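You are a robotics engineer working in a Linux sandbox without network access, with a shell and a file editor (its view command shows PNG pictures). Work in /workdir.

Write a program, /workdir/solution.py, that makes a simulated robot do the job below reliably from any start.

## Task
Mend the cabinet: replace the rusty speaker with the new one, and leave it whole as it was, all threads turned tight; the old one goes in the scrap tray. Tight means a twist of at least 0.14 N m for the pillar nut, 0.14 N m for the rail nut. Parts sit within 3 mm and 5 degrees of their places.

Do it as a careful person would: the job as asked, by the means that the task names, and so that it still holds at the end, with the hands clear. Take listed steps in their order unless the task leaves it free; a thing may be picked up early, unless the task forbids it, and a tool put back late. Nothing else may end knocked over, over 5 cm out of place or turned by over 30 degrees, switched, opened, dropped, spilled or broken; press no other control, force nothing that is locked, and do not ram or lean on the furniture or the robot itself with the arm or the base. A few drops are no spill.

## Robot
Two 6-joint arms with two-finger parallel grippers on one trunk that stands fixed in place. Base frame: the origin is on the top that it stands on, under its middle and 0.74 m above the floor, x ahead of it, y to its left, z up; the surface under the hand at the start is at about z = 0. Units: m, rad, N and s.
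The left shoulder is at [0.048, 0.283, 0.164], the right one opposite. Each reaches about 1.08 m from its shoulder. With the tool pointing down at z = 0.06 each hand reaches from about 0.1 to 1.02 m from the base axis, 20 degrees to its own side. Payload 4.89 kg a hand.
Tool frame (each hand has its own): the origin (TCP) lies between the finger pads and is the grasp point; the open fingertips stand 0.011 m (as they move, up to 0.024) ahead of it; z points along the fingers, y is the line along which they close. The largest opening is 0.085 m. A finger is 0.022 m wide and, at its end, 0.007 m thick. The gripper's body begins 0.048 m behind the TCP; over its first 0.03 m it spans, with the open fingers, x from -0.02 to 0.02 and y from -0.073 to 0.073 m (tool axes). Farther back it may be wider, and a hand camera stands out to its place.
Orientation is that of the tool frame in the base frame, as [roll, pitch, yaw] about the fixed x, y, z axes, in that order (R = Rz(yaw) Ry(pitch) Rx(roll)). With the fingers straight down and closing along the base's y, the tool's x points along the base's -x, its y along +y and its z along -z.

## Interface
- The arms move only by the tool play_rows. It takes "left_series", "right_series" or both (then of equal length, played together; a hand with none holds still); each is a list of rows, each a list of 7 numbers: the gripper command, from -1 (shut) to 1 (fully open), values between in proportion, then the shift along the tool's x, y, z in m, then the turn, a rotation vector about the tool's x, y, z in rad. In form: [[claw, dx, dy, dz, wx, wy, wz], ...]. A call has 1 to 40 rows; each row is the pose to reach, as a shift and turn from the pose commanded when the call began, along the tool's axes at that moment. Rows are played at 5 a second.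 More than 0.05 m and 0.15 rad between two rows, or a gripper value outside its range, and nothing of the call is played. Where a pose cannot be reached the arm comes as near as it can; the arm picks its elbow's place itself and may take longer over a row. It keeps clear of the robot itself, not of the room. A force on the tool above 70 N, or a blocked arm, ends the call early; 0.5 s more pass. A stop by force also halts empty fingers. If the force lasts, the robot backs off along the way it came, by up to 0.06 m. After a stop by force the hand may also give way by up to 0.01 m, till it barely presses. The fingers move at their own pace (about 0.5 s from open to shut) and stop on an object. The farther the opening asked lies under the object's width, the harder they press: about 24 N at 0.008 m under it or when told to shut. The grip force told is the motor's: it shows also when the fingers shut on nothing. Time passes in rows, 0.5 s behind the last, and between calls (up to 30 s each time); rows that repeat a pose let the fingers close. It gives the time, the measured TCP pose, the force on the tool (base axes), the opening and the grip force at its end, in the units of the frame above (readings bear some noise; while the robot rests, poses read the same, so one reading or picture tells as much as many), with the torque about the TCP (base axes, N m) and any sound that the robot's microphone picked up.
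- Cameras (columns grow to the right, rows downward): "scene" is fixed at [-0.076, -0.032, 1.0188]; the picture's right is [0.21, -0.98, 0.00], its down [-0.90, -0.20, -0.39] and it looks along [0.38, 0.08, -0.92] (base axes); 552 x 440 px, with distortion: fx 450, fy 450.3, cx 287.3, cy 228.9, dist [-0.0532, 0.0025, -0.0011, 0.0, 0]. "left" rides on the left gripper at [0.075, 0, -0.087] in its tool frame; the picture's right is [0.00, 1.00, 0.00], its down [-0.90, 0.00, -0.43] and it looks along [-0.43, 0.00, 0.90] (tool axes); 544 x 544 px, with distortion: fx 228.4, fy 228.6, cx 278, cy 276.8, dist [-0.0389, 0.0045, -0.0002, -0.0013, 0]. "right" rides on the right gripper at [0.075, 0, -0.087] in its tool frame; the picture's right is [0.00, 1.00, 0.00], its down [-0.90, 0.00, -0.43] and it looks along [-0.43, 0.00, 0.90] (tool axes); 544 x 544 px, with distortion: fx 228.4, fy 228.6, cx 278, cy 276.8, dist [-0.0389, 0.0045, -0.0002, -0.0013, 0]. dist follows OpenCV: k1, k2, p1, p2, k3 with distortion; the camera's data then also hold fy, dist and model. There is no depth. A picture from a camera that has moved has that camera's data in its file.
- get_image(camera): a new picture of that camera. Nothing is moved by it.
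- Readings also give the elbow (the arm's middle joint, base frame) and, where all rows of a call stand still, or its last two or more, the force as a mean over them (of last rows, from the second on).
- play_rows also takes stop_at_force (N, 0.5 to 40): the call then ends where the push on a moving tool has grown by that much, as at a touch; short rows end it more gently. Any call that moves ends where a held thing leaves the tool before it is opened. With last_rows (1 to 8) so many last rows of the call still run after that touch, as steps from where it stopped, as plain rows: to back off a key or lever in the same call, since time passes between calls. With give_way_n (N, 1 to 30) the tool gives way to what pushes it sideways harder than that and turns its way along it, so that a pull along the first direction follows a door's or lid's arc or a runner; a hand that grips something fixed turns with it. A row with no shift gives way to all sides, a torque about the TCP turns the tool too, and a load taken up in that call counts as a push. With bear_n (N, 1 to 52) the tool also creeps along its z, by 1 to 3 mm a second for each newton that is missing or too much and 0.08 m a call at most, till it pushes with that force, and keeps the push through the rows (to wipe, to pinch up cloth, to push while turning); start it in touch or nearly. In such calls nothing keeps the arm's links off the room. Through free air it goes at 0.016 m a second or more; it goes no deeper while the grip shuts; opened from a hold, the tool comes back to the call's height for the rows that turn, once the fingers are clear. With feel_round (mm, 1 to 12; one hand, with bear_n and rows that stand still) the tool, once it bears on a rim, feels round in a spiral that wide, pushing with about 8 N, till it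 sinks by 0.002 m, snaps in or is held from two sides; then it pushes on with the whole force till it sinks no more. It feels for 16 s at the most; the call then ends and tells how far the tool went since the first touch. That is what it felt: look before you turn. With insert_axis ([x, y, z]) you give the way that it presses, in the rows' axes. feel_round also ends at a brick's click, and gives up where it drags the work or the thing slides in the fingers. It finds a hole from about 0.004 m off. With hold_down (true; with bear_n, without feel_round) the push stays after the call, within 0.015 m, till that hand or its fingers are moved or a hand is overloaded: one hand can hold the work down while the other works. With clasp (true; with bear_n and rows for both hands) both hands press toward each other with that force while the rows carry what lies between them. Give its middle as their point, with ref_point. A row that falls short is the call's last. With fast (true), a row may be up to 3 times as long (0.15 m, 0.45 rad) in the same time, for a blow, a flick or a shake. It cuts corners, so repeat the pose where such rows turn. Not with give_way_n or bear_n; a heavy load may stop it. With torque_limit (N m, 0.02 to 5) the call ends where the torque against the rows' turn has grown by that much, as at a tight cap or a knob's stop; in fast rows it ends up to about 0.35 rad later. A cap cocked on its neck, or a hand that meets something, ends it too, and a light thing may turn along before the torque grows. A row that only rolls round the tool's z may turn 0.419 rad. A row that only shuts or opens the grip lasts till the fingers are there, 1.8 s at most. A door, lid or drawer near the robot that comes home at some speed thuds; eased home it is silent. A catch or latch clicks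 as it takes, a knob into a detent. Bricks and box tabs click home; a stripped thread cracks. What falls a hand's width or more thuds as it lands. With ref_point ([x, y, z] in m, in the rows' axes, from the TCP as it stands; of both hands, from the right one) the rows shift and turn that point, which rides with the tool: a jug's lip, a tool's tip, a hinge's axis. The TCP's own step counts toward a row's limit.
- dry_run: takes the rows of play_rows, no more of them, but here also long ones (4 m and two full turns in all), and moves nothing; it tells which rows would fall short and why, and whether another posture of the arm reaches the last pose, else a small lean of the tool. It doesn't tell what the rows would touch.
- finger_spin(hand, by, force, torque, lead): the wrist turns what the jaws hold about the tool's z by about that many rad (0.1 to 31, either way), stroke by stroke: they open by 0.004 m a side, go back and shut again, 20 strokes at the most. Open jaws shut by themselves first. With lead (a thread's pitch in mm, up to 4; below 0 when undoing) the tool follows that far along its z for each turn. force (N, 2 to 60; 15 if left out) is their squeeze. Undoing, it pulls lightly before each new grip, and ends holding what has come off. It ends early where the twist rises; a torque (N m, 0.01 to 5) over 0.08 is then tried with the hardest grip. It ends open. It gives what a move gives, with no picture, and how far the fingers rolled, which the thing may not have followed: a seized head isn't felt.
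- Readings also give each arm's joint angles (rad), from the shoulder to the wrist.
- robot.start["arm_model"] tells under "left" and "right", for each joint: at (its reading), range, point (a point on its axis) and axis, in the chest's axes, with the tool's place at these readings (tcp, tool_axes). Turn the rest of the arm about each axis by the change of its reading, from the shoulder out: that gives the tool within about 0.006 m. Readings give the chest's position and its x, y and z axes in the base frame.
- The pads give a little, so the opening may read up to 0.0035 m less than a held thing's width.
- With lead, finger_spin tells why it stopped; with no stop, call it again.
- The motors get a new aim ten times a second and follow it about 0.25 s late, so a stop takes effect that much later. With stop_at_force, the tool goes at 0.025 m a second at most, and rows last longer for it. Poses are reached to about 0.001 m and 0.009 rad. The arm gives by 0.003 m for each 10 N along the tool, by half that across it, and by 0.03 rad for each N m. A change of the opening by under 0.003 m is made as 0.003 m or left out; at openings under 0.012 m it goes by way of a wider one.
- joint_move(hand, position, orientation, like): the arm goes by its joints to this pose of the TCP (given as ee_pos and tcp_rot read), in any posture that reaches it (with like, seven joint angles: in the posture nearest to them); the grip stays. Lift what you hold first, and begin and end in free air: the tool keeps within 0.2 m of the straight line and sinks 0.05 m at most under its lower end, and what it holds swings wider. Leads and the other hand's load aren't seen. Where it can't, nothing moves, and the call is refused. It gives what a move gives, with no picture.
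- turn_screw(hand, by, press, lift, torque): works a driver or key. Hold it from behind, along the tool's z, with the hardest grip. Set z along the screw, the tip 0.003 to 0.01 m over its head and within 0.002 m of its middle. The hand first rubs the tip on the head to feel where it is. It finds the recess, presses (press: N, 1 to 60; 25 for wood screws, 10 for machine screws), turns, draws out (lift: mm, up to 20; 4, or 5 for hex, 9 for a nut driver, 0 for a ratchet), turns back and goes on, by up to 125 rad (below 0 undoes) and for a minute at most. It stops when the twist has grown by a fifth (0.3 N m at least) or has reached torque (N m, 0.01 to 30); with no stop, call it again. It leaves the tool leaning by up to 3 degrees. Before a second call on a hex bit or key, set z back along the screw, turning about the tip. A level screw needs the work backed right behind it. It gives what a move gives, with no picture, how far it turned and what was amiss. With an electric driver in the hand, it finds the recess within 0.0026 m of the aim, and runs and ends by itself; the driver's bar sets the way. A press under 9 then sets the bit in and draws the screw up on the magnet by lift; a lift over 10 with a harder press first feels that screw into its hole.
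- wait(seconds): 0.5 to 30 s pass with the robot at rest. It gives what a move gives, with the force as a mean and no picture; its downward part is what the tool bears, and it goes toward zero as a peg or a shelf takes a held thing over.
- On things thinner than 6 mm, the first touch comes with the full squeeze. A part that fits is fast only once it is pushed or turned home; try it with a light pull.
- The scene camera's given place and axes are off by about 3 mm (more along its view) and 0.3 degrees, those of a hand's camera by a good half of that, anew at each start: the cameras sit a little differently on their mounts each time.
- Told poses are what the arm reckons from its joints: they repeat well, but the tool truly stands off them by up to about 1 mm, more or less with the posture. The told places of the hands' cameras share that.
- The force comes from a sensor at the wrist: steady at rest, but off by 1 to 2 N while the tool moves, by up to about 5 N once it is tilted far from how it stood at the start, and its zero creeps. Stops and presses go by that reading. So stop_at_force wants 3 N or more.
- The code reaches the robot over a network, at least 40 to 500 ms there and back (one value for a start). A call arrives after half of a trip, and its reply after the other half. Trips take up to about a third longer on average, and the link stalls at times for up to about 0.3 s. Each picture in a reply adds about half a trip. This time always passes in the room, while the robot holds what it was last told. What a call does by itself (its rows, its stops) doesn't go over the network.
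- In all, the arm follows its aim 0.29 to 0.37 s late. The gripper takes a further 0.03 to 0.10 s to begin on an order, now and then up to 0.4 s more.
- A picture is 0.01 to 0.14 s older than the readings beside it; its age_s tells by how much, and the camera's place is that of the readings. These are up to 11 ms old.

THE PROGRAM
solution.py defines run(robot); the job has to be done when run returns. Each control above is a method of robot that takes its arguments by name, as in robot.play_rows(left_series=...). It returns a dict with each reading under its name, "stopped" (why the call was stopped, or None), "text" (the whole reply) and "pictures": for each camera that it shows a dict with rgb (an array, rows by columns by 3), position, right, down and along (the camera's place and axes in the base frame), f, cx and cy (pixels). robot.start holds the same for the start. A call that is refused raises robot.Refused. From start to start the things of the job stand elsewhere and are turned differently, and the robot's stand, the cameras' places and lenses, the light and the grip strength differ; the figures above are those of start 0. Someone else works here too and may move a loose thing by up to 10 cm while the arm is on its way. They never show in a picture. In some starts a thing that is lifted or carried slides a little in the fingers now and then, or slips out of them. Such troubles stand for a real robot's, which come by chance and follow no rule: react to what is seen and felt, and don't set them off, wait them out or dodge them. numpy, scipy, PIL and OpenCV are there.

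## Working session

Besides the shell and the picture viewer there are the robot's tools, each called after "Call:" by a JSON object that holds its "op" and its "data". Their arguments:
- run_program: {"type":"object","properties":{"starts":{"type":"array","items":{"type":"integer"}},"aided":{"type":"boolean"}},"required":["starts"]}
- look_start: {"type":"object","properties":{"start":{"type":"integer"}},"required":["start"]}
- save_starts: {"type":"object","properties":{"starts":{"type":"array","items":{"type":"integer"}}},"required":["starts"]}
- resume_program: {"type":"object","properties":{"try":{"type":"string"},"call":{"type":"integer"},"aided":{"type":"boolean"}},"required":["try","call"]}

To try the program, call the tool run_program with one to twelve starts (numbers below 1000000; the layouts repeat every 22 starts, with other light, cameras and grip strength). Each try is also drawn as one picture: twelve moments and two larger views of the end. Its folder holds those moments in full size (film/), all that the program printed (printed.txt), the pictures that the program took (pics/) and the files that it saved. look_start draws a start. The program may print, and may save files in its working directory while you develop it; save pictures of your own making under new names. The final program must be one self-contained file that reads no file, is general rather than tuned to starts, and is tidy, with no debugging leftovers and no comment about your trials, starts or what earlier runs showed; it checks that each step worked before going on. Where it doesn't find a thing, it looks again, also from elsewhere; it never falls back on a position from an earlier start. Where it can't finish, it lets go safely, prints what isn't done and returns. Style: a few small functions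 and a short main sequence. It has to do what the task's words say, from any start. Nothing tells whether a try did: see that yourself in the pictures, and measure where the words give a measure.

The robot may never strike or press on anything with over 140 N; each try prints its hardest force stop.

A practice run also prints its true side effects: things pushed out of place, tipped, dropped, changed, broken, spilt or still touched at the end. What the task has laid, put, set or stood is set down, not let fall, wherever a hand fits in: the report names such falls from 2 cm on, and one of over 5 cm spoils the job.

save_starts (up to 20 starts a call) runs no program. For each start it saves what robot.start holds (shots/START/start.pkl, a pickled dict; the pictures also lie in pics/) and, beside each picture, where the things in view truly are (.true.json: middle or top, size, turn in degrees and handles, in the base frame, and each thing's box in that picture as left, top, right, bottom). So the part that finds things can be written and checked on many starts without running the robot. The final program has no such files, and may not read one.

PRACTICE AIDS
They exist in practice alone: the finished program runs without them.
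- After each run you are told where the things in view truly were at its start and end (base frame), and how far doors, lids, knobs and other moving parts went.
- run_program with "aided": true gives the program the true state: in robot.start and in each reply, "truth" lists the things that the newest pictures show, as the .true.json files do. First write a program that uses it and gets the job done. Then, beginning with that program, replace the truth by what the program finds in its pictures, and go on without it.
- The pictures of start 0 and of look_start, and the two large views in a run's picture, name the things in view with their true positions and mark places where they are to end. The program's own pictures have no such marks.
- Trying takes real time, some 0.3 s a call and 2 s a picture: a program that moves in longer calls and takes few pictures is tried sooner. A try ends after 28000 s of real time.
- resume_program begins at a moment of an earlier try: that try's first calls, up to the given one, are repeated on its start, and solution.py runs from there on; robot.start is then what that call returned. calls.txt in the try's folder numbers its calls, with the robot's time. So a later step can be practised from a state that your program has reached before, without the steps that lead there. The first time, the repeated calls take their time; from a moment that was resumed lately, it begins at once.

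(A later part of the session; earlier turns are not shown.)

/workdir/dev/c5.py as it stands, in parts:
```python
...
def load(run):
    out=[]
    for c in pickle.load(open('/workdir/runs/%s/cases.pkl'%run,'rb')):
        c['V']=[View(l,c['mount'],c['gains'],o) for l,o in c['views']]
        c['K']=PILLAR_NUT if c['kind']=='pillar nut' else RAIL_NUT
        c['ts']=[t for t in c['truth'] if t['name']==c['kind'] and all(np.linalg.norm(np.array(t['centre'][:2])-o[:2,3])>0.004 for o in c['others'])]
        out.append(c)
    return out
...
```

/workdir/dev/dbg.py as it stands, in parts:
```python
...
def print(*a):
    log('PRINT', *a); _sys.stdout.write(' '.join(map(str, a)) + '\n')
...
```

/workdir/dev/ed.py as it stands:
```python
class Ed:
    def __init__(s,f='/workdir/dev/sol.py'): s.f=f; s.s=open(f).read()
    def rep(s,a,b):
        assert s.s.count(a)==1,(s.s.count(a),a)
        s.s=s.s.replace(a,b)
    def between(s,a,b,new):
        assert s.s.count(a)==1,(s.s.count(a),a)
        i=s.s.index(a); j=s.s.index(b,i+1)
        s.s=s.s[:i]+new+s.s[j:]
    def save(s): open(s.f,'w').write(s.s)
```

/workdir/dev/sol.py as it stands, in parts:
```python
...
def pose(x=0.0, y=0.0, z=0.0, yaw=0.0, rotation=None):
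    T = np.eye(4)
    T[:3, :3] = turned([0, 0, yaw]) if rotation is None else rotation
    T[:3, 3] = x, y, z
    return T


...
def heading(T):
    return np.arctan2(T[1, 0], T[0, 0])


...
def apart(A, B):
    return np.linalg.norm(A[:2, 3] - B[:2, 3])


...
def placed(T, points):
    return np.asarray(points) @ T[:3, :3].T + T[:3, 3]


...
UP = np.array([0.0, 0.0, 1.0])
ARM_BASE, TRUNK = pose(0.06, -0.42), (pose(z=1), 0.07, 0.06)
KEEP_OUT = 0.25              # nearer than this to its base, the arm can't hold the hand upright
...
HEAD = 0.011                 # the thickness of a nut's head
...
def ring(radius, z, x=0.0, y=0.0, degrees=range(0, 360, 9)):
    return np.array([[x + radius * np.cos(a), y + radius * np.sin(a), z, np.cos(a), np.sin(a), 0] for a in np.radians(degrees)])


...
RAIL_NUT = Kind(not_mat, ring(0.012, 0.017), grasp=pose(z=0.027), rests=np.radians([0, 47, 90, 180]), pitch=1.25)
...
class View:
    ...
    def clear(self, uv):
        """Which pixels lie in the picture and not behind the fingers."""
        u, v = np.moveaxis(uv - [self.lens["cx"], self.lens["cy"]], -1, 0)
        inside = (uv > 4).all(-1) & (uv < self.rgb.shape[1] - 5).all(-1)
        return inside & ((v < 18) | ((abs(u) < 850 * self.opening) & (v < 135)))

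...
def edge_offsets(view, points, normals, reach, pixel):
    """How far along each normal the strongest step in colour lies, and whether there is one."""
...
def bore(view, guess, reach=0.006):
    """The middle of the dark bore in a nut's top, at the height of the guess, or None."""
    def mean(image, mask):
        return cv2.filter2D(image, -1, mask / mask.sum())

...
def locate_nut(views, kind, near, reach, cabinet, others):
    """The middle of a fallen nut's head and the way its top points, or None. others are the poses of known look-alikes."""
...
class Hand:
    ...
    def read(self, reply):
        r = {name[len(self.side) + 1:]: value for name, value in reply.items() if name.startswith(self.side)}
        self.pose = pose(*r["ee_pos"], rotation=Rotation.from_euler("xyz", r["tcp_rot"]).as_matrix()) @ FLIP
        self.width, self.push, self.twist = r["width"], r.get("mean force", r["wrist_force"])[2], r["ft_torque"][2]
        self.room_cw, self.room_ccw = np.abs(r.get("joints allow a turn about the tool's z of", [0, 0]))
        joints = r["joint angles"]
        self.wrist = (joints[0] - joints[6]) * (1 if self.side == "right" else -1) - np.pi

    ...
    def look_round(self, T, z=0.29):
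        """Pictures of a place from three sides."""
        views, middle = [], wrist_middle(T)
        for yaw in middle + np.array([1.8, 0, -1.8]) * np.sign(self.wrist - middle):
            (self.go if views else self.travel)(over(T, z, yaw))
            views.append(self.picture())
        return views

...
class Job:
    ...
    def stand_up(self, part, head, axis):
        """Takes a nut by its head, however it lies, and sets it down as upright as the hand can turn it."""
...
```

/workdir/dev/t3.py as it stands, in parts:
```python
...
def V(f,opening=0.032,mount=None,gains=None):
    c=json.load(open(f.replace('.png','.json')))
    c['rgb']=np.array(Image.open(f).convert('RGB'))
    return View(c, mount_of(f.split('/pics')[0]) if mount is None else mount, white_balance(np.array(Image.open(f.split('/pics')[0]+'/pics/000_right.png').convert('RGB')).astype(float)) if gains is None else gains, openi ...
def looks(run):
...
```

View /tmp/m.png

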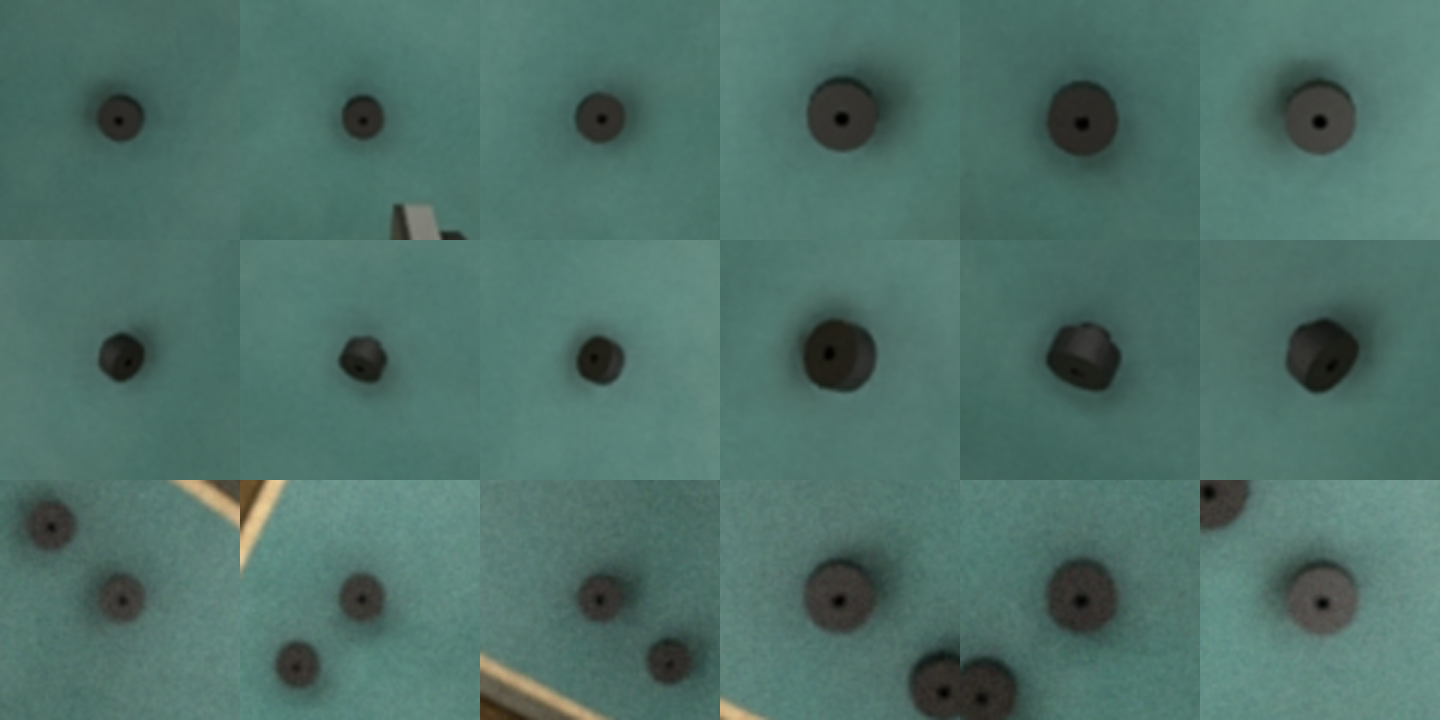

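```bash
cd /workdir/dev; cat > e40.py <<'E'
from ed import Ed
e=Ed()
e.rep('''    """The middle of a fallen nut's head and the way its top points, or None. others are the poses of known look-alikes."""''',
      '''    """The middle of a fallen nut's head, the way its top points and how well that fits. others are known look-alikes."""''')
e.rep('''def stands_at(view, kind, T):''','''def standing_nut(views, kind, near):
    """The middle of the head and the axis of a nut that stands on either end on the bench, or None."""
    tops = [bore(view, placed(near, kind.top), 0.008) for view in views]
    if any(top is None for top in tops) or np.ptp(tops, axis=0).max() > 0.0012:
        return None
    top, far_edge = np.mean(tops, 0), ring(0.0116, 0, degrees=range(140, 221, 10))
    turns = [pose(yaw=heading(view.hand)) for view in views]
    offsets = [edge_offsets(view, placed(T, far_edge[:, :3]) + top, placed(T, far_edge[:, 3:]), 3, 0.001)[0] for view, T in zip(views, turns)]
    if kind is RAIL_NUT and np.median(offsets) < -0.0013:
        return np.r_[top[:2], HEAD / 2], -UP
    return top - UP * HEAD / 2, UP


def stands_at(view, kind, T):''')
e.between('''            near = pose(*head[:2], 0, -1.8)
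            views +=''','''            self.stand_up(part, head, axis)''','''            near = pose(*head[:2], 0, -1.8)
            close = self.hand.look_round(near, max(head[2] + 0.12, 0.15))
            standing = standing_nut(close, part.kind, near)
            head, axis = standing or locate_nut(views + close, part.kind, near, 0.02, self.cabinet, others)[:2]
            if standing and axis[2] > 0 and apart(near, ARM_BASE) > KEEP_OUT + 0.005:
                break
''')
e.save()
E
python3 e40.py; cat > c12.py <<'E'
from c5 import *
_eo=sol.edge_offsets; acc=[]
def eo(*a):
    r=_eo(*a); acc.append(r[0]); return r
sol.edge_offsets=eo
for run,nears in (('../runs/027_start81',[(0.444,-0.493),(0.377,-0.485)]),('../runs/027_start82',[(0.336,-0.549)])):
    ls=[x for x in looks(run) if 'right_nut' in x[1]]
    vs=[V(f,w) for f,l,a,w in ls]
    for i,n in enumerate(nears):
        acc.clear(); print(sol.standing_nut(vs[6*i+3:6*i+6],RAIL_NUT,pose(*n)), np.round(np.array(acc)*1e3,1))
for run in ('023_start40','024_start40','025_start79','026_start79'):
    try: cs=load(run)
    except Exception as ex: print(run,ex); continue
    for c in cs:
        if c['reach']<0.05:
            acc.clear(); r=sol.standing_nut(c['V'][-3:],c['K'],c['near'])
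            print(run,c['kind'],r,np.median(acc) if acc else '',[(t['centre'],t['tilt']) for t in c['ts']])
E
python3 c12.py
```

```text
(array([ 0.44462226, -0.49291921,  0.0115    ]), array([0., 0., 1.])) [[0.2 0.2 0.2 0.4 0.4 0.2 0.2 0.2 0.4]
 [0.4 0.2 0.2 0.4 0.4 0.5 0.4 0.4 0.4]
 [0.2 0.2 0.4 0.4 0.5 0.6 0.4 0.2 0.4]]
None []
(array([ 0.33618613, -0.54932309,  0.0115    ]), array([0., 0., 1.])) [[ 0.  -0.1  0.   0.1  0.1  0.6  0.4  0.1  0. ]
 [ 0.2 -0.4 -0.4  1.   0.1  2.1  0.1  0.2 -0.2]
 [-0.1  0.1  0.1  0.1 -0.1  0.1  0.4 -0.4  0. ]]
023_start40 pillar nut None  [([0.308, -0.305, 0.031], 0), ([0.231, -0.056, 0.05], 0)]
023_start40 pillar nut None  [([0.308, -0.305, 0.031], 0), ([0.231, -0.056, 0.05], 0)]
023_start40 pillar nut None  [([0.308, -0.305, 0.031], 0), ([0.231, -0.056, 0.05], 0)]
023_start40 pillar nut None  [([0.308, -0.305, 0.031], 0), ([0.231, -0.056, 0.05], 0)]
023_start40 pillar nut None  [([0.308, -0.305, 0.031], 0), ([0.231, -0.056, 0.05], 0)]
023_start40 pillar nut None  [([0.308, -0.305, 0.031], 0), ([0.231, -0.056, 0.05], 0)]
024_start40 pillar nut (array([ 0.30755985, -0.30482876,  0.0565    ]), array([0., 0., 1.])) 0.000625 [([0.308, -0.305, 0.031], 0)]
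024_start40 pillar nut None  [([0.231, -0.056, 0.055], 0)]
024_start40 pillar nut None  [([0.231, -0.092, 0.047], 0)]
024_start40 rail nut None  [([0.229, -0.493, 0.011], 90)]
024_start40 rail nut None  [([0.165, -0.108, 0.026], 47)]
024_start40 pillar nut None  [([0.354, -0.427, 0.009], 84)]
025_start79 pillar nut None  [([0.255, -0.072, 0.025], 84)]
025_start79 pillar nut None  [([0.113, 0.039, 0.025], 84)]
025_start79 pillar nut None  [([0.229, 0.03, 0.025], 85)]
025_start79 rail nut None  [([0.35, -0.234, 0.011], 90)]
026_start79 pillar nut None  [([0.265, -0.268, 0.009], 84)]
026_start79 pillar nut None  [([0.322, -0.485, 0.009], 84)]
026_start79 pillar nut None  [([0.323, -0.479, 0.009], 84)]
026_start79 pillar nut None  [([0.321, -0.452, 0.009], 84), ([0.4, -0.492, 0.009], 84)]
026_start79 pillar nut (array([ 0.33891174, -0.48469071,  0.0565    ]), array([0., 0., 1.])) 0.0005 [([0.339, -0.485, 0.031], 0), ([0.4, -0.492, 0.009], 84)]
026_start79 pillar nut None  [([0.25, -0.076, 0.025], 84), ([0.4, -0.492, 0.009], 84)]
026_start79 pillar nut None  [([0.258, -0.076, 0.025], 84), ([0.4, -0.492, 0.009], 84)]
026_start79 pillar nut None  [([0.258, -0.076, 0.025], 84), ([0.4, -0.492, 0.009], 84)]
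026_start79 pillar nut None  [([0.258, -0.076, 0.025], 84), ([0.4, -0.492, 0.009], 84)]
026_start79 pillar nut None  [([0.258, -0.076, 0.025], 84), ([0.4, -0.492, 0.009], 84)]
026_start79 pillar nut None  [([0.258, -0.076, 0.025], 84), ([0.4, -0.492, 0.009], 84)]
026_start79 pillar nut None  [([0.258, -0.076, 0.025], 84), ([0.228, 0.034, 0.025], 85), ([0.4, -0.492, 0.009], 84)]
026_start79 pillar nut None  [([0.258, -0.076, 0.025], 84), ([0.228, 0.034, 0.025], 85), ([0.4, -0.492, 0.009], 84)]
026_start79 pillar nut None  [([0.258, -0.076, 0.025], 84), ([0.228, 0.034, 0.025], 85), ([0.4, -0.492, 0.009], 84)]
026_start79 pillar nut None  [([0.258, -0.076, 0.025], 84), ([0.228, 0.034, 0.025], 85), ([0.4, -0.492, 0.009], 84)]
026_start79 pillar nut None  [([0.258, -0.075, 0.025], 84), ([0.228, 0.034, 0.025], 85), ([0.4, -0.492, 0.009], 84)]
026_start79 pillar nut None  [([0.258, -0.075, 0.025], 84), ([0.228, 0.034, 0.025], 85), ([0.4, -0.492, 0.009], 84)]
```

```bash
cd /workdir; cp dev/sol.py dev/sol_v6.py; cat dev/sol.py dev/dbg.py > solution.py; python3 -c "import ast;ast.parse(open('solution.py').read())"
```

```text
(no output)
```

Call:
{"op": "run_program", "data": {"starts": [85,86,87,88,89,90,91,92,93,94,95,96]}}

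```text
start 85: the program ran to its end; ended at 1457 s after 610 calls; force stops 0; side effects: none; picture: runs/028_start85/film.png
truly, at the start (base frame, m): practice cabinet middle [0.225, -0.016, 0.054], turned -91.0 degrees; new speaker middle [0.029, 0.23, 0.026], turned -86.0 degrees; back rail middle [0.212, -0.015, 0.09], turned -91.0 degrees; pillar nut middle [0.171, 0.027, 0.05], turned -91.0 degrees; pillar nut middle [0.255, 0.026, 0.05], turned -91.0 degrees; pillar nut middle [0.169, -0.057, 0.05], turned -91.0 degrees; pillar nut middle [0.253, -0.058, 0.05], turned -91.0 degrees; rail nut middle [0.214, 0.114, 0.104], turned -91.0 degrees; rail nut middle [0.21, -0.144, 0.104], turned -91.0 degrees; rusty speaker middle [0.212, -0.015, 0.042], turned -91.0 degrees; leaflet middle [0.5, -0.026, 0.133], turned -79.0 degrees
truly, at the end (base frame, m): practice cabinet middle [0.222, -0.02, 0.054], turned -92.0 degrees; new speaker middle [0.209, -0.02, 0.042], turned -92.0 degrees; back rail middle [0.21, -0.02, 0.09], turned -92.0 degrees; pillar nut middle [0.169, 0.024, 0.05], turned -95.0 degrees; pillar nut middle [0.253, 0.021, 0.05], turned -98.0 degrees; pillar nut middle [0.166, -0.06, 0.05], turned -90.0 degrees; pillar nut middle [0.25, -0.063, 0.05], turned -50.0 degrees; rail nut middle [0.214, 0.109, 0.104], turned -102.0 degrees; rail nut middle [0.205, -0.148, 0.104], turned -62.0 degrees; rusty speaker middle [0.244, 0.248, 0.03], turned -90.0 degrees; scrap tray middle [0.243, 0.25, 0.014], turned -90.0 degrees; leaflet middle [0.5, -0.026, 0.133], turned -79.0 degrees
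The speaker is replaced and all nuts are tight.

start 86: the program ran to its end; ended at 1397 s after 668 calls; force stops 0; side effects: none; picture: runs/028_start86/film.png
truly, at the start (base frame, m): practice cabinet middle [0.218, -0.036, 0.054], turned -81.0 degrees; new speaker middle [0.061, 0.23, 0.026], turned -56.0 degrees; back rail middle [0.205, -0.038, 0.09], turned -81.0 degrees; pillar nut middle [0.157, -0.003, 0.05], turned -81.0 degrees; pillar nut middle [0.24, 0.01, 0.05], turned -81.0 degrees; pillar nut middle [0.17, -0.086, 0.05], turned -81.0 degrees; pillar nut middle [0.253, -0.073, 0.05], turned -81.0 degrees; rail nut middle [0.185, 0.09, 0.104], turned -81.0 degrees; rail nut middle [0.225, -0.165, 0.104], turned -81.0 degrees; rusty speaker middle [0.205, -0.038, 0.042], turned -81.0 degrees; scrap tray top [0.243, 0.25, 0.004], turned -90.0 degrees; leaflet middle [0.524, -0.114, 0.133], turned -96.0 degrees; scrap tray middle [0.243, 0.25, 0.014], turned -90.0 degrees
truly, at the end (base frame, m): practice cabinet middle [0.216, -0.039, 0.054], turned -82.0 degrees; new speaker middle [0.204, -0.04, 0.042], turned -82.0 degrees; back rail middle [0.204, -0.041, 0.09], turned -82.0 degrees; pillar nut middle [0.156, -0.005, 0.05], turned -62.0 degrees; pillar nut middle [0.239, 0.007, 0.05], turned -63.0 degrees; pillar nut middle [0.168, -0.088, 0.05], turned -73.0 degrees; pillar nut middle [0.251, -0.076, 0.05], turned -35.0 degrees; rail nut middle [0.185, 0.087, 0.104], turned -74.0 degrees; rail nut middle [0.222, -0.168, 0.104], turned -44.0 degrees; rusty speaker middle [0.244, 0.25, 0.03], turned -90.0 degrees; scrap tray middle [0.243, 0.25, 0.014], turned -90.0 degrees; leaflet middle [0.524, -0.114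, 0.133], turned -96.0 degrees
the fingers missed the rail nut
The speaker is replaced and all nuts are tight.

start 87: the program ran to its end; ended at 1370 s after 627 calls; force stops 0; side effects: none; picture: runs/028_start87/film.png
truly, at the start (base frame, m): practice cabinet middle [0.228, -0.035, 0.054], turned -109.0 degrees; new speaker middle [0.063, 0.245, 0.026], turned -102.0 degrees; back rail middle [0.216, -0.031, 0.09], turned -109.0 degrees; pillar nut middle [0.191, 0.023, 0.05], turned -109.0 degrees; pillar nut middle [0.27, -0.005, 0.05], turned -109.0 degrees; pillar nut middle [0.163, -0.057, 0.05], turned -109.0 degrees; pillar nut middle [0.242, -0.084, 0.05], turned -109.0 degrees; rail nut middle [0.259, 0.091, 0.104], turned -109.0 degrees; rail nut middle [0.174, -0.153, 0.104], turned -109.0 degrees; rusty speaker middle [0.216, -0.031, 0.042], turned -109.0 degrees; scrap tray top [0.243, 0.25, 0.004], turned -90.0 degrees; leaflet middle [0.526, -0.079, 0.133], turned -96.0 degrees
truly, at the end (base frame, m): practice cabinet middle [0.225, -0.037, 0.054], turned -110.0 degrees; new speaker middle [0.214, -0.033, 0.042], turned -110.0 degrees; back rail middle [0.213, -0.033, 0.09], turned -110.0 degrees; pillar nut middle [0.188, 0.02, 0.05], turned -113.0 degrees; pillar nut middle [0.267, -0.008, 0.05], turned -94.0 degrees; pillar nut middle [0.159, -0.059, 0.05], turned -117.0 degrees; pillar nut middle [0.239, -0.087, 0.05], turned -112.0 degrees; rail nut middle [0.257, 0.088, 0.104], turned -120.0 degrees; rail nut middle [0.17, -0.155, 0.104], turned -108.0 degrees; rusty speaker middle [0.244, 0.25, 0.03], turned -90.0 degrees; scrap tray middle [0.243, 0.25, 0.014], turned -90.0 degrees; leaflet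 middle [0.526, -0.079, 0.133], turned -96.0 degrees
The speaker is replaced and all nuts are tight.

start 88: the program ran to its end; ended at 1367 s after 639 calls; force stops 0; side effects: none; picture: runs/028_start88/film.png
truly, at the start (base frame, m): practice cabinet middle [0.2, -0.043, 0.054], turned -96.0 degrees; new speaker middle [0.081, 0.194, 0.026], turned -62.0 degrees; back rail middle [0.187, -0.042, 0.09], turned -96.0 degrees; pillar nut middle [0.15, 0.004, 0.05], turned -96.0 degrees; pillar nut middle [0.233, -0.004, 0.05], turned -96.0 degrees; pillar nut middle [0.141, -0.079, 0.05], turned -96.0 degrees; pillar nut middle [0.225, -0.088, 0.05], turned -96.0 degrees; rail nut middle [0.2, 0.087, 0.104], turned -96.0 degrees; rail nut middle [0.174, -0.17, 0.104], turned -96.0 degrees; rusty speaker middle [0.187, -0.042, 0.042], turned -96.0 degrees; scrap tray top [0.243, 0.25, 0.004], turned -90.0 degrees; leaflet middle [0.521, 0.088, 0.133], turned -104.0 degrees
truly, at the end (base frame, m): practice cabinet middle [0.197, -0.044, 0.054], turned -96.0 degrees; new speaker middle [0.185, -0.042, 0.042], turned -96.0 degrees; back rail middle [0.185, -0.042, 0.09], turned -96.0 degrees; pillar nut middle [0.147, 0.003, 0.05], turned -101.0 degrees; pillar nut middle [0.231, -0.005, 0.05], turned -75.0 degrees; pillar nut middle [0.139, -0.08, 0.05], turned -88.0 degrees; pillar nut middle [0.222, -0.089, 0.05], turned -71.0 degrees; rail nut middle [0.198, 0.085, 0.104], turned -112.0 degrees; rail nut middle [0.172, -0.171, 0.104], turned -77.0 degrees; rusty speaker middle [0.243, 0.249, 0.03], turned -90.0 degrees; scrap tray top [0.243, 0.25, 0.004], turned -90.0 degrees; scrap tray middle [0.243, 0.25, 0.014],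 turned -90.0 degrees; leaflet middle [0.521, 0.088, 0.133], turned -104.0 degrees
the rail slipped out of the fingers
The speaker is replaced and all nuts are tight.

start 89: the program ran to its end; ended at 1313 s after 606 calls; force stops 0; side effects: none; picture: runs/028_start89/film.png
truly, at the start (base frame, m): practice cabinet middle [0.217, -0.028, 0.054], turned -92.0 degrees; new speaker middle [0.045, 0.22, 0.026], turned -102.0 degrees; back rail middle [0.204, -0.028, 0.09], turned -92.0 degrees; pillar nut middle [0.164, 0.016, 0.05], turned -92.0 degrees; pillar nut middle [0.248, 0.012, 0.05], turned -92.0 degrees; pillar nut middle [0.161, -0.068, 0.05], turned -92.0 degrees; pillar nut middle [0.245, -0.072, 0.05], turned -92.0 degrees; rail nut middle [0.21, 0.101, 0.104], turned -92.0 degrees; rail nut middle [0.199, -0.157, 0.104], turned -92.0 degrees; rusty speaker middle [0.204, -0.028, 0.042], turned -92.0 degrees; scrap tray top [0.243, 0.25, 0.004], turned -90.0 degrees; leaflet middle [0.517, -0.096, 0.133], turned -89.0 degrees; scrap tray middle [0.243, 0.25, 0.014], turned -90.0 degrees
truly, at the end (base frame, m): practice cabinet middle [0.215, -0.03, 0.054], turned -93.0 degrees; new speaker middle [0.202, -0.03, 0.042], turned -93.0 degrees; back rail middle [0.202, -0.03, 0.09], turned -92.0 degrees; pillar nut middle [0.162, 0.015, 0.05], turned -77.0 degrees; pillar nut middle [0.246, 0.011, 0.05], turned -89.0 degrees; pillar nut middle [0.158, -0.069, 0.05], turned -92.0 degrees; pillar nut middle [0.242, -0.073, 0.05], turned -75.0 degrees; rail nut middle [0.208, 0.1, 0.104], turned -98.0 degrees; rail nut middle [0.196, -0.158, 0.104], turned -82.0 degrees; rusty speaker middle [0.244, 0.249, 0.03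], turned -90.0 degrees; scrap tray middle [0.243, 0.25, 0.014], turned -90.0 degrees; leaflet middle [0.517, -0.096, 0.133], turned -89.0 degrees
The speaker is replaced and all nuts are tight.

start 90: the program ran to its end; ended at 1406 s after 639 calls; force stops 0; side effects: none; picture: runs/028_start90/film.png
truly, at the start (base frame, m): practice cabinet middle [0.198, -0.034, 0.054], turned -88.0 degrees; new speaker middle [0.05, 0.221, 0.026], turned -101.0 degrees; back rail middle [0.185, -0.034, 0.09], turned -88.0 degrees; pillar nut middle [0.142, 0.006, 0.05], turned -88.0 degrees; pillar nut middle [0.226, 0.009, 0.05], turned -88.0 degrees; pillar nut middle [0.145, -0.078, 0.05], turned -88.0 degrees; pillar nut middle [0.229, -0.075, 0.05], turned -88.0 degrees; rail nut middle [0.18, 0.095, 0.104], turned -88.0 degrees; rail nut middle [0.191, -0.163, 0.104], turned -88.0 degrees; rusty speaker middle [0.185, -0.034, 0.042], turned -88.0 degrees; scrap tray top [0.243, 0.25, 0.004], turned -90.0 degrees; leaflet middle [0.519, 0.016, 0.133], turned -76.0 degrees; scrap tray middle [0.243, 0.25, 0.014], turned -90.0 degrees
truly, at the end (base frame, m): practice cabinet middle [0.195, -0.034, 0.054], turned -88.0 degrees; new speaker middle [0.183, -0.034, 0.042], turned -87.0 degrees; back rail middle [0.183, -0.034, 0.09], turned -88.0 degrees; pillar nut middle [0.139, 0.006, 0.05], turned -92.0 degrees; pillar nut middle [0.223, 0.009, 0.05], turned -92.0 degrees; pillar nut middle [0.142, -0.078, 0.05], turned -71.0 degrees; pillar nut middle [0.226, -0.075, 0.05], turned -69.0 degrees; rail nut middle [0.177, 0.094, 0.104], turned -72.0 degrees; rail nut middle [0.188, -0.163, 0.104], turned -52.0 degrees; rusty speaker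 middle [0.242, 0.248, 0.03], turned -90.0 degrees; scrap tray top [0.243, 0.25, 0.004], turned -90.0 degrees; scrap tray middle [0.243, 0.25, 0.014], turned -90.0 degrees; leaflet middle [0.519, 0.016, 0.133], turned -76.0 degrees
The speaker is replaced and all nuts are tight.

start 91: the program ran to its end; ended at 1361 s after 623 calls; force stops 0; side effects: none; picture: runs/028_start91/film.png
truly, at the start (base frame, m): practice cabinet middle [0.231, -0.025, 0.054], turned -72.0 degrees; new speaker middle [0.045, 0.247, 0.026], turned -67.0 degrees; back rail middle [0.219, -0.028, 0.09], turned -72.0 degrees; pillar nut middle [0.166, -0.002, 0.05], turned -72.0 degrees; pillar nut middle [0.245, 0.025, 0.05], turned -72.0 degrees; pillar nut middle [0.192, -0.082, 0.05], turned -72.0 degrees; pillar nut middle [0.272, -0.055, 0.05], turned -72.0 degrees; rail nut middle [0.178, 0.094, 0.104], turned -72.0 degrees; rail nut middle [0.259, -0.151, 0.104], turned -72.0 degrees; rusty speaker middle [0.219, -0.028, 0.042], turned -72.0 degrees; scrap tray top [0.243, 0.25, 0.004], turned -90.0 degrees; leaflet middle [0.516, -0.032, 0.133], turned -86.0 degrees
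truly, at the end (base frame, m): practice cabinet middle [0.228, -0.026, 0.054], turned -72.0 degrees; new speaker middle [0.216, -0.031, 0.042], turned -72.0 degrees; back rail middle [0.216, -0.031, 0.09], turned -72.0 degrees; pillar nut middle [0.163, -0.004, 0.05], turned -31.0 degrees; pillar nut middle [0.243, 0.023, 0.05], turned -27.0 degrees; pillar nut middle [0.189, -0.083, 0.05], turned -35.0 degrees; pillar nut middle [0.269, -0.057, 0.05], turned -31.0 degrees; rail nut middle [0.176, 0.092, 0.104], turned -39.0 degrees; rail nut middle [0.256, -0.153, 0.104], turned -16.0 degrees; rusty speaker middle [0.243, 0.25, 0.03], turned -90.0 degrees; scrap tray top [0.243, 0.25, 0.004], turned -90.0 degrees; scrap tray middle [0.243, 0.25, 0.014], turned -90.0 degrees; leaflet middle [0.516, -0.032, 0.133], turned -86.0 degrees
the rusty speaker slipped out of the fingers
The speaker is replaced and all nuts are tight.

start 92: the program ran to its end; ended at 1431 s after 641 calls; force stops 0; side effects: none; picture: runs/028_start92/film.png
truly, at the start (base frame, m): practice cabinet middle [0.227, -0.027, 0.054], turned -91.0 degrees; new speaker middle [0.05, 0.222, 0.026], turned -77.0 degrees; back rail middle [0.214, -0.027, 0.09], turned -91.0 degrees; pillar nut middle [0.173, 0.016, 0.05], turned -91.0 degrees; pillar nut middle [0.257, 0.014, 0.05], turned -91.0 degrees; pillar nut middle [0.171, -0.068, 0.05], turned -91.0 degrees; pillar nut middle [0.255, -0.069, 0.05], turned -91.0 degrees; rail nut middle [0.216, 0.102, 0.104], turned -91.0 degrees; rail nut middle [0.211, -0.156, 0.104], turned -91.0 degrees; rusty speaker middle [0.214, -0.027, 0.042], turned -91.0 degrees; scrap tray top [0.243, 0.25, 0.004], turned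 -90.0 degrees; leaflet middle [0.468, 0.008, 0.133], turned -91.0 degrees
truly, at the end (base frame, m): practice cabinet middle [0.224, -0.029, 0.054], turned -91.0 degrees; new speaker middle [0.212, -0.029, 0.042], turned -91.0 degrees; back rail middle [0.212, -0.028, 0.09], turned -91.0 degrees; pillar nut middle [0.17, 0.014, 0.05], turned -93.0 degrees; pillar nut middle [0.254, 0.013, 0.05], turned -83.0 degrees; pillar nut middle [0.169, -0.07, 0.05], turned -96.0 degrees; pillar nut middle [0.253, -0.071, 0.05], turned -67.0 degrees; rail nut middle [0.214, 0.101, 0.104], turned -101.0 degrees; rail nut middle [0.209, -0.157, 0.104], turned -64.0 degrees; rusty speaker middle [0.243, 0.248, 0.03], turned -90.0 degrees; scrap tray middle [0.243, 0.25, 0.014], turned -90.0 degrees; leaflet middle [0.468, 0.008, 0.133], turned -91.0 degrees
the rusty speaker slipped out of the fingers
The speaker is replaced and all nuts are tight.

start 93: the program ran to its end; ended at 1343 s after 629 calls; force stops 0; side effects: none; picture: runs/028_start93/film.png
truly, at the start (base frame, m): practice cabinet middle [0.209, -0.035, 0.054], turned -93.0 degrees; new speaker middle [0.058, 0.183, 0.026], turned -101.0 degrees; back rail middle [0.196, -0.034, 0.09], turned -93.0 degrees; pillar nut middle [0.156, 0.01, 0.05], turned -93.0 degrees; pillar nut middle [0.24, 0.006, 0.05], turned -93.0 degrees; pillar nut middle [0.152, -0.074, 0.05], turned -93.0 degrees; pillar nut middle [0.236, -0.078, 0.05], turned -93.0 degrees; rail nut middle [0.203, 0.095, 0.104], turned -93.0 degrees; rail nut middle [0.19, -0.163, 0.104], turned -93.0 degrees; rusty speaker middle [0.196, -0.034, 0.042], turned -93.0 degrees; scrap tray top [0.243, 0.25, 0.004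], turned -90.0 degrees; leaflet middle [0.497, -0.09, 0.133], turned -101.0 degrees
truly, at the end (base frame, m): practice cabinet middle [0.208, -0.038, 0.054], turned -93.0 degrees; new speaker middle [0.196, -0.038, 0.042], turned -93.0 degrees; back rail middle [0.195, -0.037, 0.09], turned -93.0 degrees; pillar nut middle [0.155, 0.007, 0.05], turned -82.0 degrees; pillar nut middle [0.239, 0.003, 0.05], turned -108.0 degrees; pillar nut middle [0.151, -0.077, 0.05], turned -73.0 degrees; pillar nut middle [0.235, -0.081, 0.05], turned -48.0 degrees; rail nut middle [0.202, 0.092, 0.104], turned -97.0 degrees; rail nut middle [0.189, -0.166, 0.104], turned -48.0 degrees; rusty speaker middle [0.244, 0.249, 0.03], turned -90.0 degrees; scrap tray top [0.243, 0.25, 0.004], turned -90.0 degrees; scrap tray middle [0.243, 0.25, 0.014], turned -90.0 degrees; leaflet middle [0.497, -0.09, 0.133], turned -101.0 degrees
The speaker is replaced and all nuts are tight.

start 94: the program ran to its end; ended at 471 s after 180 calls; force stops 0; side effects: none; picture: runs/028_start94/film.png
truly, at the start (base frame, m): practice cabinet middle [0.226, -0.001, 0.054], turned -88.0 degrees; new speaker middle [0.024, 0.232, 0.026], turned -77.0 degrees; back rail middle [0.214, -0.001, 0.09], turned -88.0 degrees; pillar nut middle [0.17, 0.039, 0.05], turned -88.0 degrees; pillar nut middle [0.254, 0.042, 0.05], turned -88.0 degrees; pillar nut middle [0.174, -0.045, 0.05], turned -88.0 degrees; pillar nut middle [0.258, -0.042, 0.05], turned -88.0 degrees; rail nut middle [0.208, 0.127, 0.104], turned -88.0 degrees; rail nut middle [0.219, -0.13, 0.104], turned -88.0 degrees; rusty speaker middle [0.214, -0.001, 0.042], turned -88.0 degrees; scrap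 tray top [0.243, 0.25, 0.004], turned -90.0 degrees; leaflet middle [0.496, -0.061, 0.133], turned -82.0 degrees; scrap tray middle [0.243, 0.25, 0.014], turned -90.0 degrees
truly, at the end (base frame, m): practice cabinet middle [0.225, -0.001, 0.054], turned -88.0 degrees; new speaker middle [0.024, 0.232, 0.026], turned -77.0 degrees; back rail middle [0.48, -0.476, 0.006], turned -45.0 degrees; pillar nut middle [0.169, 0.039, 0.05], turned -88.0 degrees; pillar nut middle [0.253, 0.042, 0.05], turned -88.0 degrees; pillar nut middle [0.362, -0.486, 0.009], turned 0.0 degrees; pillar nut middle [0.32, -0.396, 0.031], turned -34.0 degrees; rail nut middle [0.385, -0.56, 0.009], turned -39.0 degrees; rail nut middle [0.334, -0.549, 0.009], turned -5.0 degrees; rusty speaker middle [0.213, -0.002, 0.042], turned -88.0 degrees; scrap tray top [0.243, 0.25, 0.004], turned -90.0 degrees; leaflet middle [0.496, -0.061, 0.133], turned -82.0 degrees
the pillar nut slipped out of the fingers
Stopped: the hand did not get where it was sent. Not done: remove pillar nut, remove pillar nut, remove pillar nut, discard rusty speaker, install new speaker, install pillar nut, install pillar nut, install pillar nut, install pillar nut, install rail, install rail nut, install rail nut
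The hand could not be cleared: the hand did not get where it was sent.

start 95: the program ran to its end; ended at 1414 s after 653 calls; force stops 0; side effects: none; picture: runs/028_start95/film.png
truly, at the start (base frame, m): practice cabinet middle [0.213, -0.043, 0.054], turned -85.0 degrees; new speaker middle [0.071, 0.224, 0.026], turned -101.0 degrees; back rail middle [0.201, -0.044, 0.09], turned -85.0 degrees; pillar nut middle [0.156, -0.006, 0.05], turned -85.0 degrees; pillar nut middle [0.239, 0.001, 0.05], turned -85.0 degrees; pillar nut middle [0.162, -0.089, 0.05], turned -85.0 degrees; pillar nut middle [0.246, -0.083, 0.05], turned -85.0 degrees; rail nut middle [0.19, 0.084, 0.104], turned -85.0 degrees; rail nut middle [0.211, -0.173, 0.104], turned -85.0 degrees; rusty speaker middle [0.201, -0.044, 0.042], turned -85.0 degrees; scrap tray top [0.243, 0.25, 0.004], turned -90.0 degrees; leaflet middle [0.512, -0.081, 0.133], turned -84.0 degrees
truly, at the end (base frame, m): practice cabinet middle [0.211, -0.045, 0.054], turned -85.0 degrees; new speaker middle [0.199, -0.046, 0.042], turned -85.0 degrees; back rail middle [0.199, -0.046, 0.09], turned -85.0 degrees; pillar nut middle [0.153, -0.008, 0.05], turned -66.0 degrees; pillar nut middle [0.237, -0.001, 0.05], turned -42.0 degrees; pillar nut middle [0.16, -0.091, 0.05], turned -63.0 degrees; pillar nut middle [0.244, -0.084, 0.05], turned -42.0 degrees; rail nut middle [0.188, 0.082, 0.104], turned -92.0 degrees; rail nut middle [0.21, -0.175, 0.104], turned -46.0 degrees; rusty speaker middle [0.241, 0.25, 0.03], turned -90.0 degrees; scrap tray middle [0.243, 0.25, 0.014], turned -90.0 degrees; leaflet middle [0.512, -0.081, 0.133], turned -84.0 degrees
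The speaker is replaced and all nuts are tight.

start 96: the program ran to its end; ended at 1524 s after 604 calls; force stops 0; side effects: none; picture: runs/028_start96/film.png
truly, at the start (base frame, m): practice cabinet middle [0.192, -0.064, 0.054], turned -87.0 degrees; new speaker middle [0.061, 0.161, 0.026], turned -79.0 degrees; back rail middle [0.18, -0.065, 0.09], turned -87.0 degrees; pillar nut middle [0.136, -0.025, 0.05], turned -87.0 degrees; pillar nut middle [0.22, -0.021, 0.05], turned -87.0 degrees; pillar nut middle [0.14, -0.109, 0.05], turned -87.0 degrees; pillar nut middle [0.224, -0.105, 0.05], turned -87.0 degrees; rail nut middle [0.174, 0.064, 0.104], turned -87.0 degrees; rail nut middle [0.186, -0.194, 0.104], turned -87.0 degrees; rusty speaker middle [0.18, -0.065, 0.042], turned -87.0 degrees; scrap tray top [0.243, 0.25, 0.004], turned -90.0 degrees; leaflet middle [0.461, -0.054, 0.133], turned -89.0 degrees
truly, at the end (base frame, m): practice cabinet middle [0.19, -0.066, 0.054], turned -88.0 degrees; new speaker middle [0.177, -0.067, 0.042], turned -88.0 degrees; back rail middle [0.177, -0.067, 0.09], turned -88.0 degrees; pillar nut middle [0.133, -0.026, 0.05], turned -78.0 degrees; pillar nut middle [0.217, -0.023, 0.05], turned -92.0 degrees; pillar nut middle [0.137, -0.11, 0.05], turned -63.0 degrees; pillar nut middle [0.221, -0.107, 0.05], turned -78.0 degrees; rail nut middle [0.172, 0.063, 0.104], turned -72.0 degrees; rail nut middle [0.182, -0.195, 0.104], turned -66.0 degrees; rusty speaker middle [0.242, 0.249, 0.03], turned -90.0 degrees; scrap tray top [0.243, 0.25, 0.004], turned -90.0 degrees; scrap tray middle [0.243, 0.25, 0.014], turned -90.0 degrees; leaflet middle [0.461, -0.054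, 0.133], turned -89.0 degrees
The speaker is replaced and all nuts are tight.
```

```bash
cd /workdir; grep -n "PRINT" runs/028_start94/log.txt; awk '/PRINT the pillar/{f=1} f' runs/028_start94/log.txt | cut -c1-230 | head -90; cat dev/ana.py
```

```text
218:PRINT the pillar nut slipped out of the fingers
255:PRINT Stopped: the hand did not get where it was sent. Not done: remove pillar nut, remove pillar nut, remove pillar nut, discard rusty speaker, install new speaker, install pillar nut, install pillar nut, install pillar nut, install pillar nut, install rail, install rail nut, install rail nut
257:PRINT The hand could not be cleared: the hand did not get where it was sent.
PRINT the pillar nut slipped out of the fingers
149 let_go.grip.play t408 [232.9,-175.3,200.2] q-1.64 F [-0.3,-0.3,0.6] T [-0.03,-0.07,-0.03] w31.8 g0   
150 travel.go.play t410 [232.6,-174.9,290.7] q-0.84 F [-0.4,-0.6,-0.1] T [0.08,-0.05,-0.05] w31.8 g0   
151 right_nut.look_round.picture LOOK 
152 look_round.go.play t413 [232.8,-175.2,289.8] q-2.65 F [-0.7,-0.7,0.7] T [0.12,-0.11,-0.02] w31.8 g0   
153 right_nut.look_round.picture LOOK 
154 look_round.go.play t417 [232.2,-176.1,289.6] q-4.44 F [0.5,-0.6,0.9] T [0.08,0.07,0.01] w31.8 g0   
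155 right_nut.look_round.picture LOOK 
    = locate_nut [182.68, -46.54, 27.52] [-216.68, 970.49, 105.81] 0.46
156 travel.go.play t422 [181.8,-46.1,200.2] q-4.03 F [-0.1,-1.3,0.6] T [0.18,0.0,-0.02] w31.8 g0   
157 travel.go.play t423 [181.7,-46.3,150.9] q-4.04 F [-0.2,-0.4,0.7] T [0.08,-0.03,-0.01] w31.8 g0   
158 right_nut.look_round.picture LOOK 
159 look_round.go.play t426 [182.9,-45.8,150.2] q-2.23 F [-0.1,-1.5,0.4] T [0.24,-0.03,-0.01] w31.8 g0   
160 right_nut.look_round.picture LOOK 
161 look_round.go.play t430 [182.3,-46.6,150.1] q-0.43 F [0.1,0.0,0.4] T [0.02,-0.01,-0.01] w31.8 g0   
162 right_nut.look_round.picture LOOK 
    = bore None
    = bore None
    = bore None
    = locate_nut [184.78, -45.43, 28.26] [-151.45, 982.4, 109.31] 0.43
163 rise.go.play t437 [182.3,-46.8,199.6] q-0.43 F [0.0,-0.2,-0.4] T [0.02,-0.02,-0.03] w31.8 g0   
164 travel.go.play t442 [183.6,-60.4,199.2] q-3.17 F [-0.2,0.1,0.8] T [-0.01,-0.03,-0.02] w34.7 g0   
165 travel.go.play t444 [184.0,-68.2,200.2] q-4.55 F [0.4,-0.5,0.4] T [0.05,0.04,-0.05] w34.7 g0   
166 travel.go.play t446 [184.7,-68.4,135.6] q-4.55 F [0.2,-0.5,0.9] T [0.02,-0.01,-0.02] w34.7 g0   
167 stand_up.go.play t447 [184.4,-56.0,76.9] q-4.55 F [0.2,-1.2,1.6] T [0.11,0.03,-0.02] w34.7 g0   
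168 stand_up.go.play t449 [184.5,-51.1,52.6] q-4.55 F [-0.5,-2.1,1.2] T [0.04,-0.06,-0.07] w34.7 g0 {'stop_at_force': 5} STOP8: the force on the tool changed by as much  
169 right_nut.stand_up.play t450 [184.4,-51.0,54.9] q-4.55 F [-0.2,-1.7,1.2] T [0.2,-0.05,-0.05] w34.7 g0   
170 hold.grip.play t451 [185.6,-50.9,55.4] q-4.56 F [3.0,-0.2,1.3] T [0.08,-0.11,-0.06] w22.0 g39   
171 stand_up.go.play t455 [184.2,-63.7,113.7] q-4.56 F [-0.3,-0.2,-0.4] T [0.04,-0.07,-0.06] w22.0 g39 {'stop_at_force': 8}  
172 rise.go.play t456 [184.3,-63.5,199.8] q-4.56 F [0.2,-0.8,-0.7] T [0.13,0.01,-0.05] w22.0 g38   
173 travel.go.play t459 [368.7,-486.1,199.7] q-3.14 F [-0.8,-0.5,0.5] T [0.07,-0.08,-0.01] w22.0 g39   
174 travel.go.play t463 [395.2,-485.7,199.7] q-3.46 F [-0.5,-2.3,2.5] T [-0.07,-0.3,-0.5] w22.0 g39   
175 travel.go.play t464 [395.7,-486.0,72.0] q-3.46 F [0.4,-1.3,1.8] T [-0.07,-0.19,-0.35] w22.0 g39   
176 touch.go.play t466 [395.6,-485.7,58.9] q-3.46 F [0.1,-1.2,2.3] T [-0.09,-0.24,-0.33] w22.0 g38 {'stop_at_force': 4} STOP7: the force on the tool changed by as much  
177 let_go.grip.play t468 [395.6,-485.6,58.8] q-3.46 F [0.1,-1.1,2.0] T [-0.1,-0.16,-0.27] w31.8 g0   
178 right_nut.stand_up.play t468 [401.1,-485.1,62.8] q-3.46 F [0.4,-2.1,1.8] T [-0.08,-0.16,-0.44] w31.8 g0  STOP1: the arm was blocked (hand on something ou ['the right wrist leant on something, up to 63 N', 'hardest press of bas
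179 rise.go.play t470 [400.9,-485.1,86.3] q-3.46 F [0.6,-1.5,2.4] T [-0.07,-0.25,-0.37] w31.8 g0  STOP3: the arm was blocked; the commanded pose i ['the right wrist leant on something, up to 25 N', 'hardest press of base, trunk or
PRINT Stopped: the hand did not get where it was sent. Not done: remove pillar nut, remove pillar nut, remove pillar nut, discard rusty speaker, install new speaker, install pillar nut, install pillar nut, install pillar nut, inst
180 rise.go.play t471 [400.9,-485.1,134.1] q-3.46 F [-0.5,-2.0,2.4] T [-0.07,-0.24,-0.42] w31.8 g0  STOP4: the arm was blocked; the commanded pose i ['the right wrist leant on something, up to 31 N', 'hardest press of base, trunk 
PRINT The hand could not be cleared: the hand did not get where it was sent.
import sys,re,glob,collections,numpy as np
for d in sys.argv[1:]:
    L=open(d+'/log.txt').read().split('\n')
    tw=[];cur=[];g=''
    for l in L:
        if 'tighten.play' in l:
            m=re.search(r'T \[[^,]*,[^,]*,([^\]]*)\] w(\S+) g(\S+)',l); cur.append(float(m.group(1))); g=m.group(3)
        elif cur and 'tighten.grip' in l and 'w3' in l: tw.append(max(np.add(cur[1:],cur[:-1])/2) if len(cur)>1 else cur[0]); cur=[]
    print('==',d,'grip',g,'twist',np.round(tw,2).tolist(),'feel',sum('feel_round' in l for l in L),'looks',sum('line_up.look' in l for l in L))
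    last=None
    for i,l in enumerate(L):
        if ' LOOK' in l: look=l
        if 'hold.grip' in l: last=None
        if '= in_hand' in l:
            v=np.array([float(x) for x in re.sub(r'[()|]',' ',l).split()[2:]])
            nom=min((-23,-27,-57,-66),key=lambda n:abs(n-v[2]))
            if (last is None and (abs(v[2]-nom)>2.5 or abs(v[3:]).max()>2)) or (last is not None and (np.abs(v-last)[:3].max()>1.5 or np.abs(v-last)[3:].max()>1.5)): print('    slide',look.split()[0],look.split()[1][:14],None if last is None else last.tolist(),'->',v.tolist(),look.split('LOOK')[1][:50])
            last=v
        if l.startswith('PRINT'): print('  ',l[:150])
```

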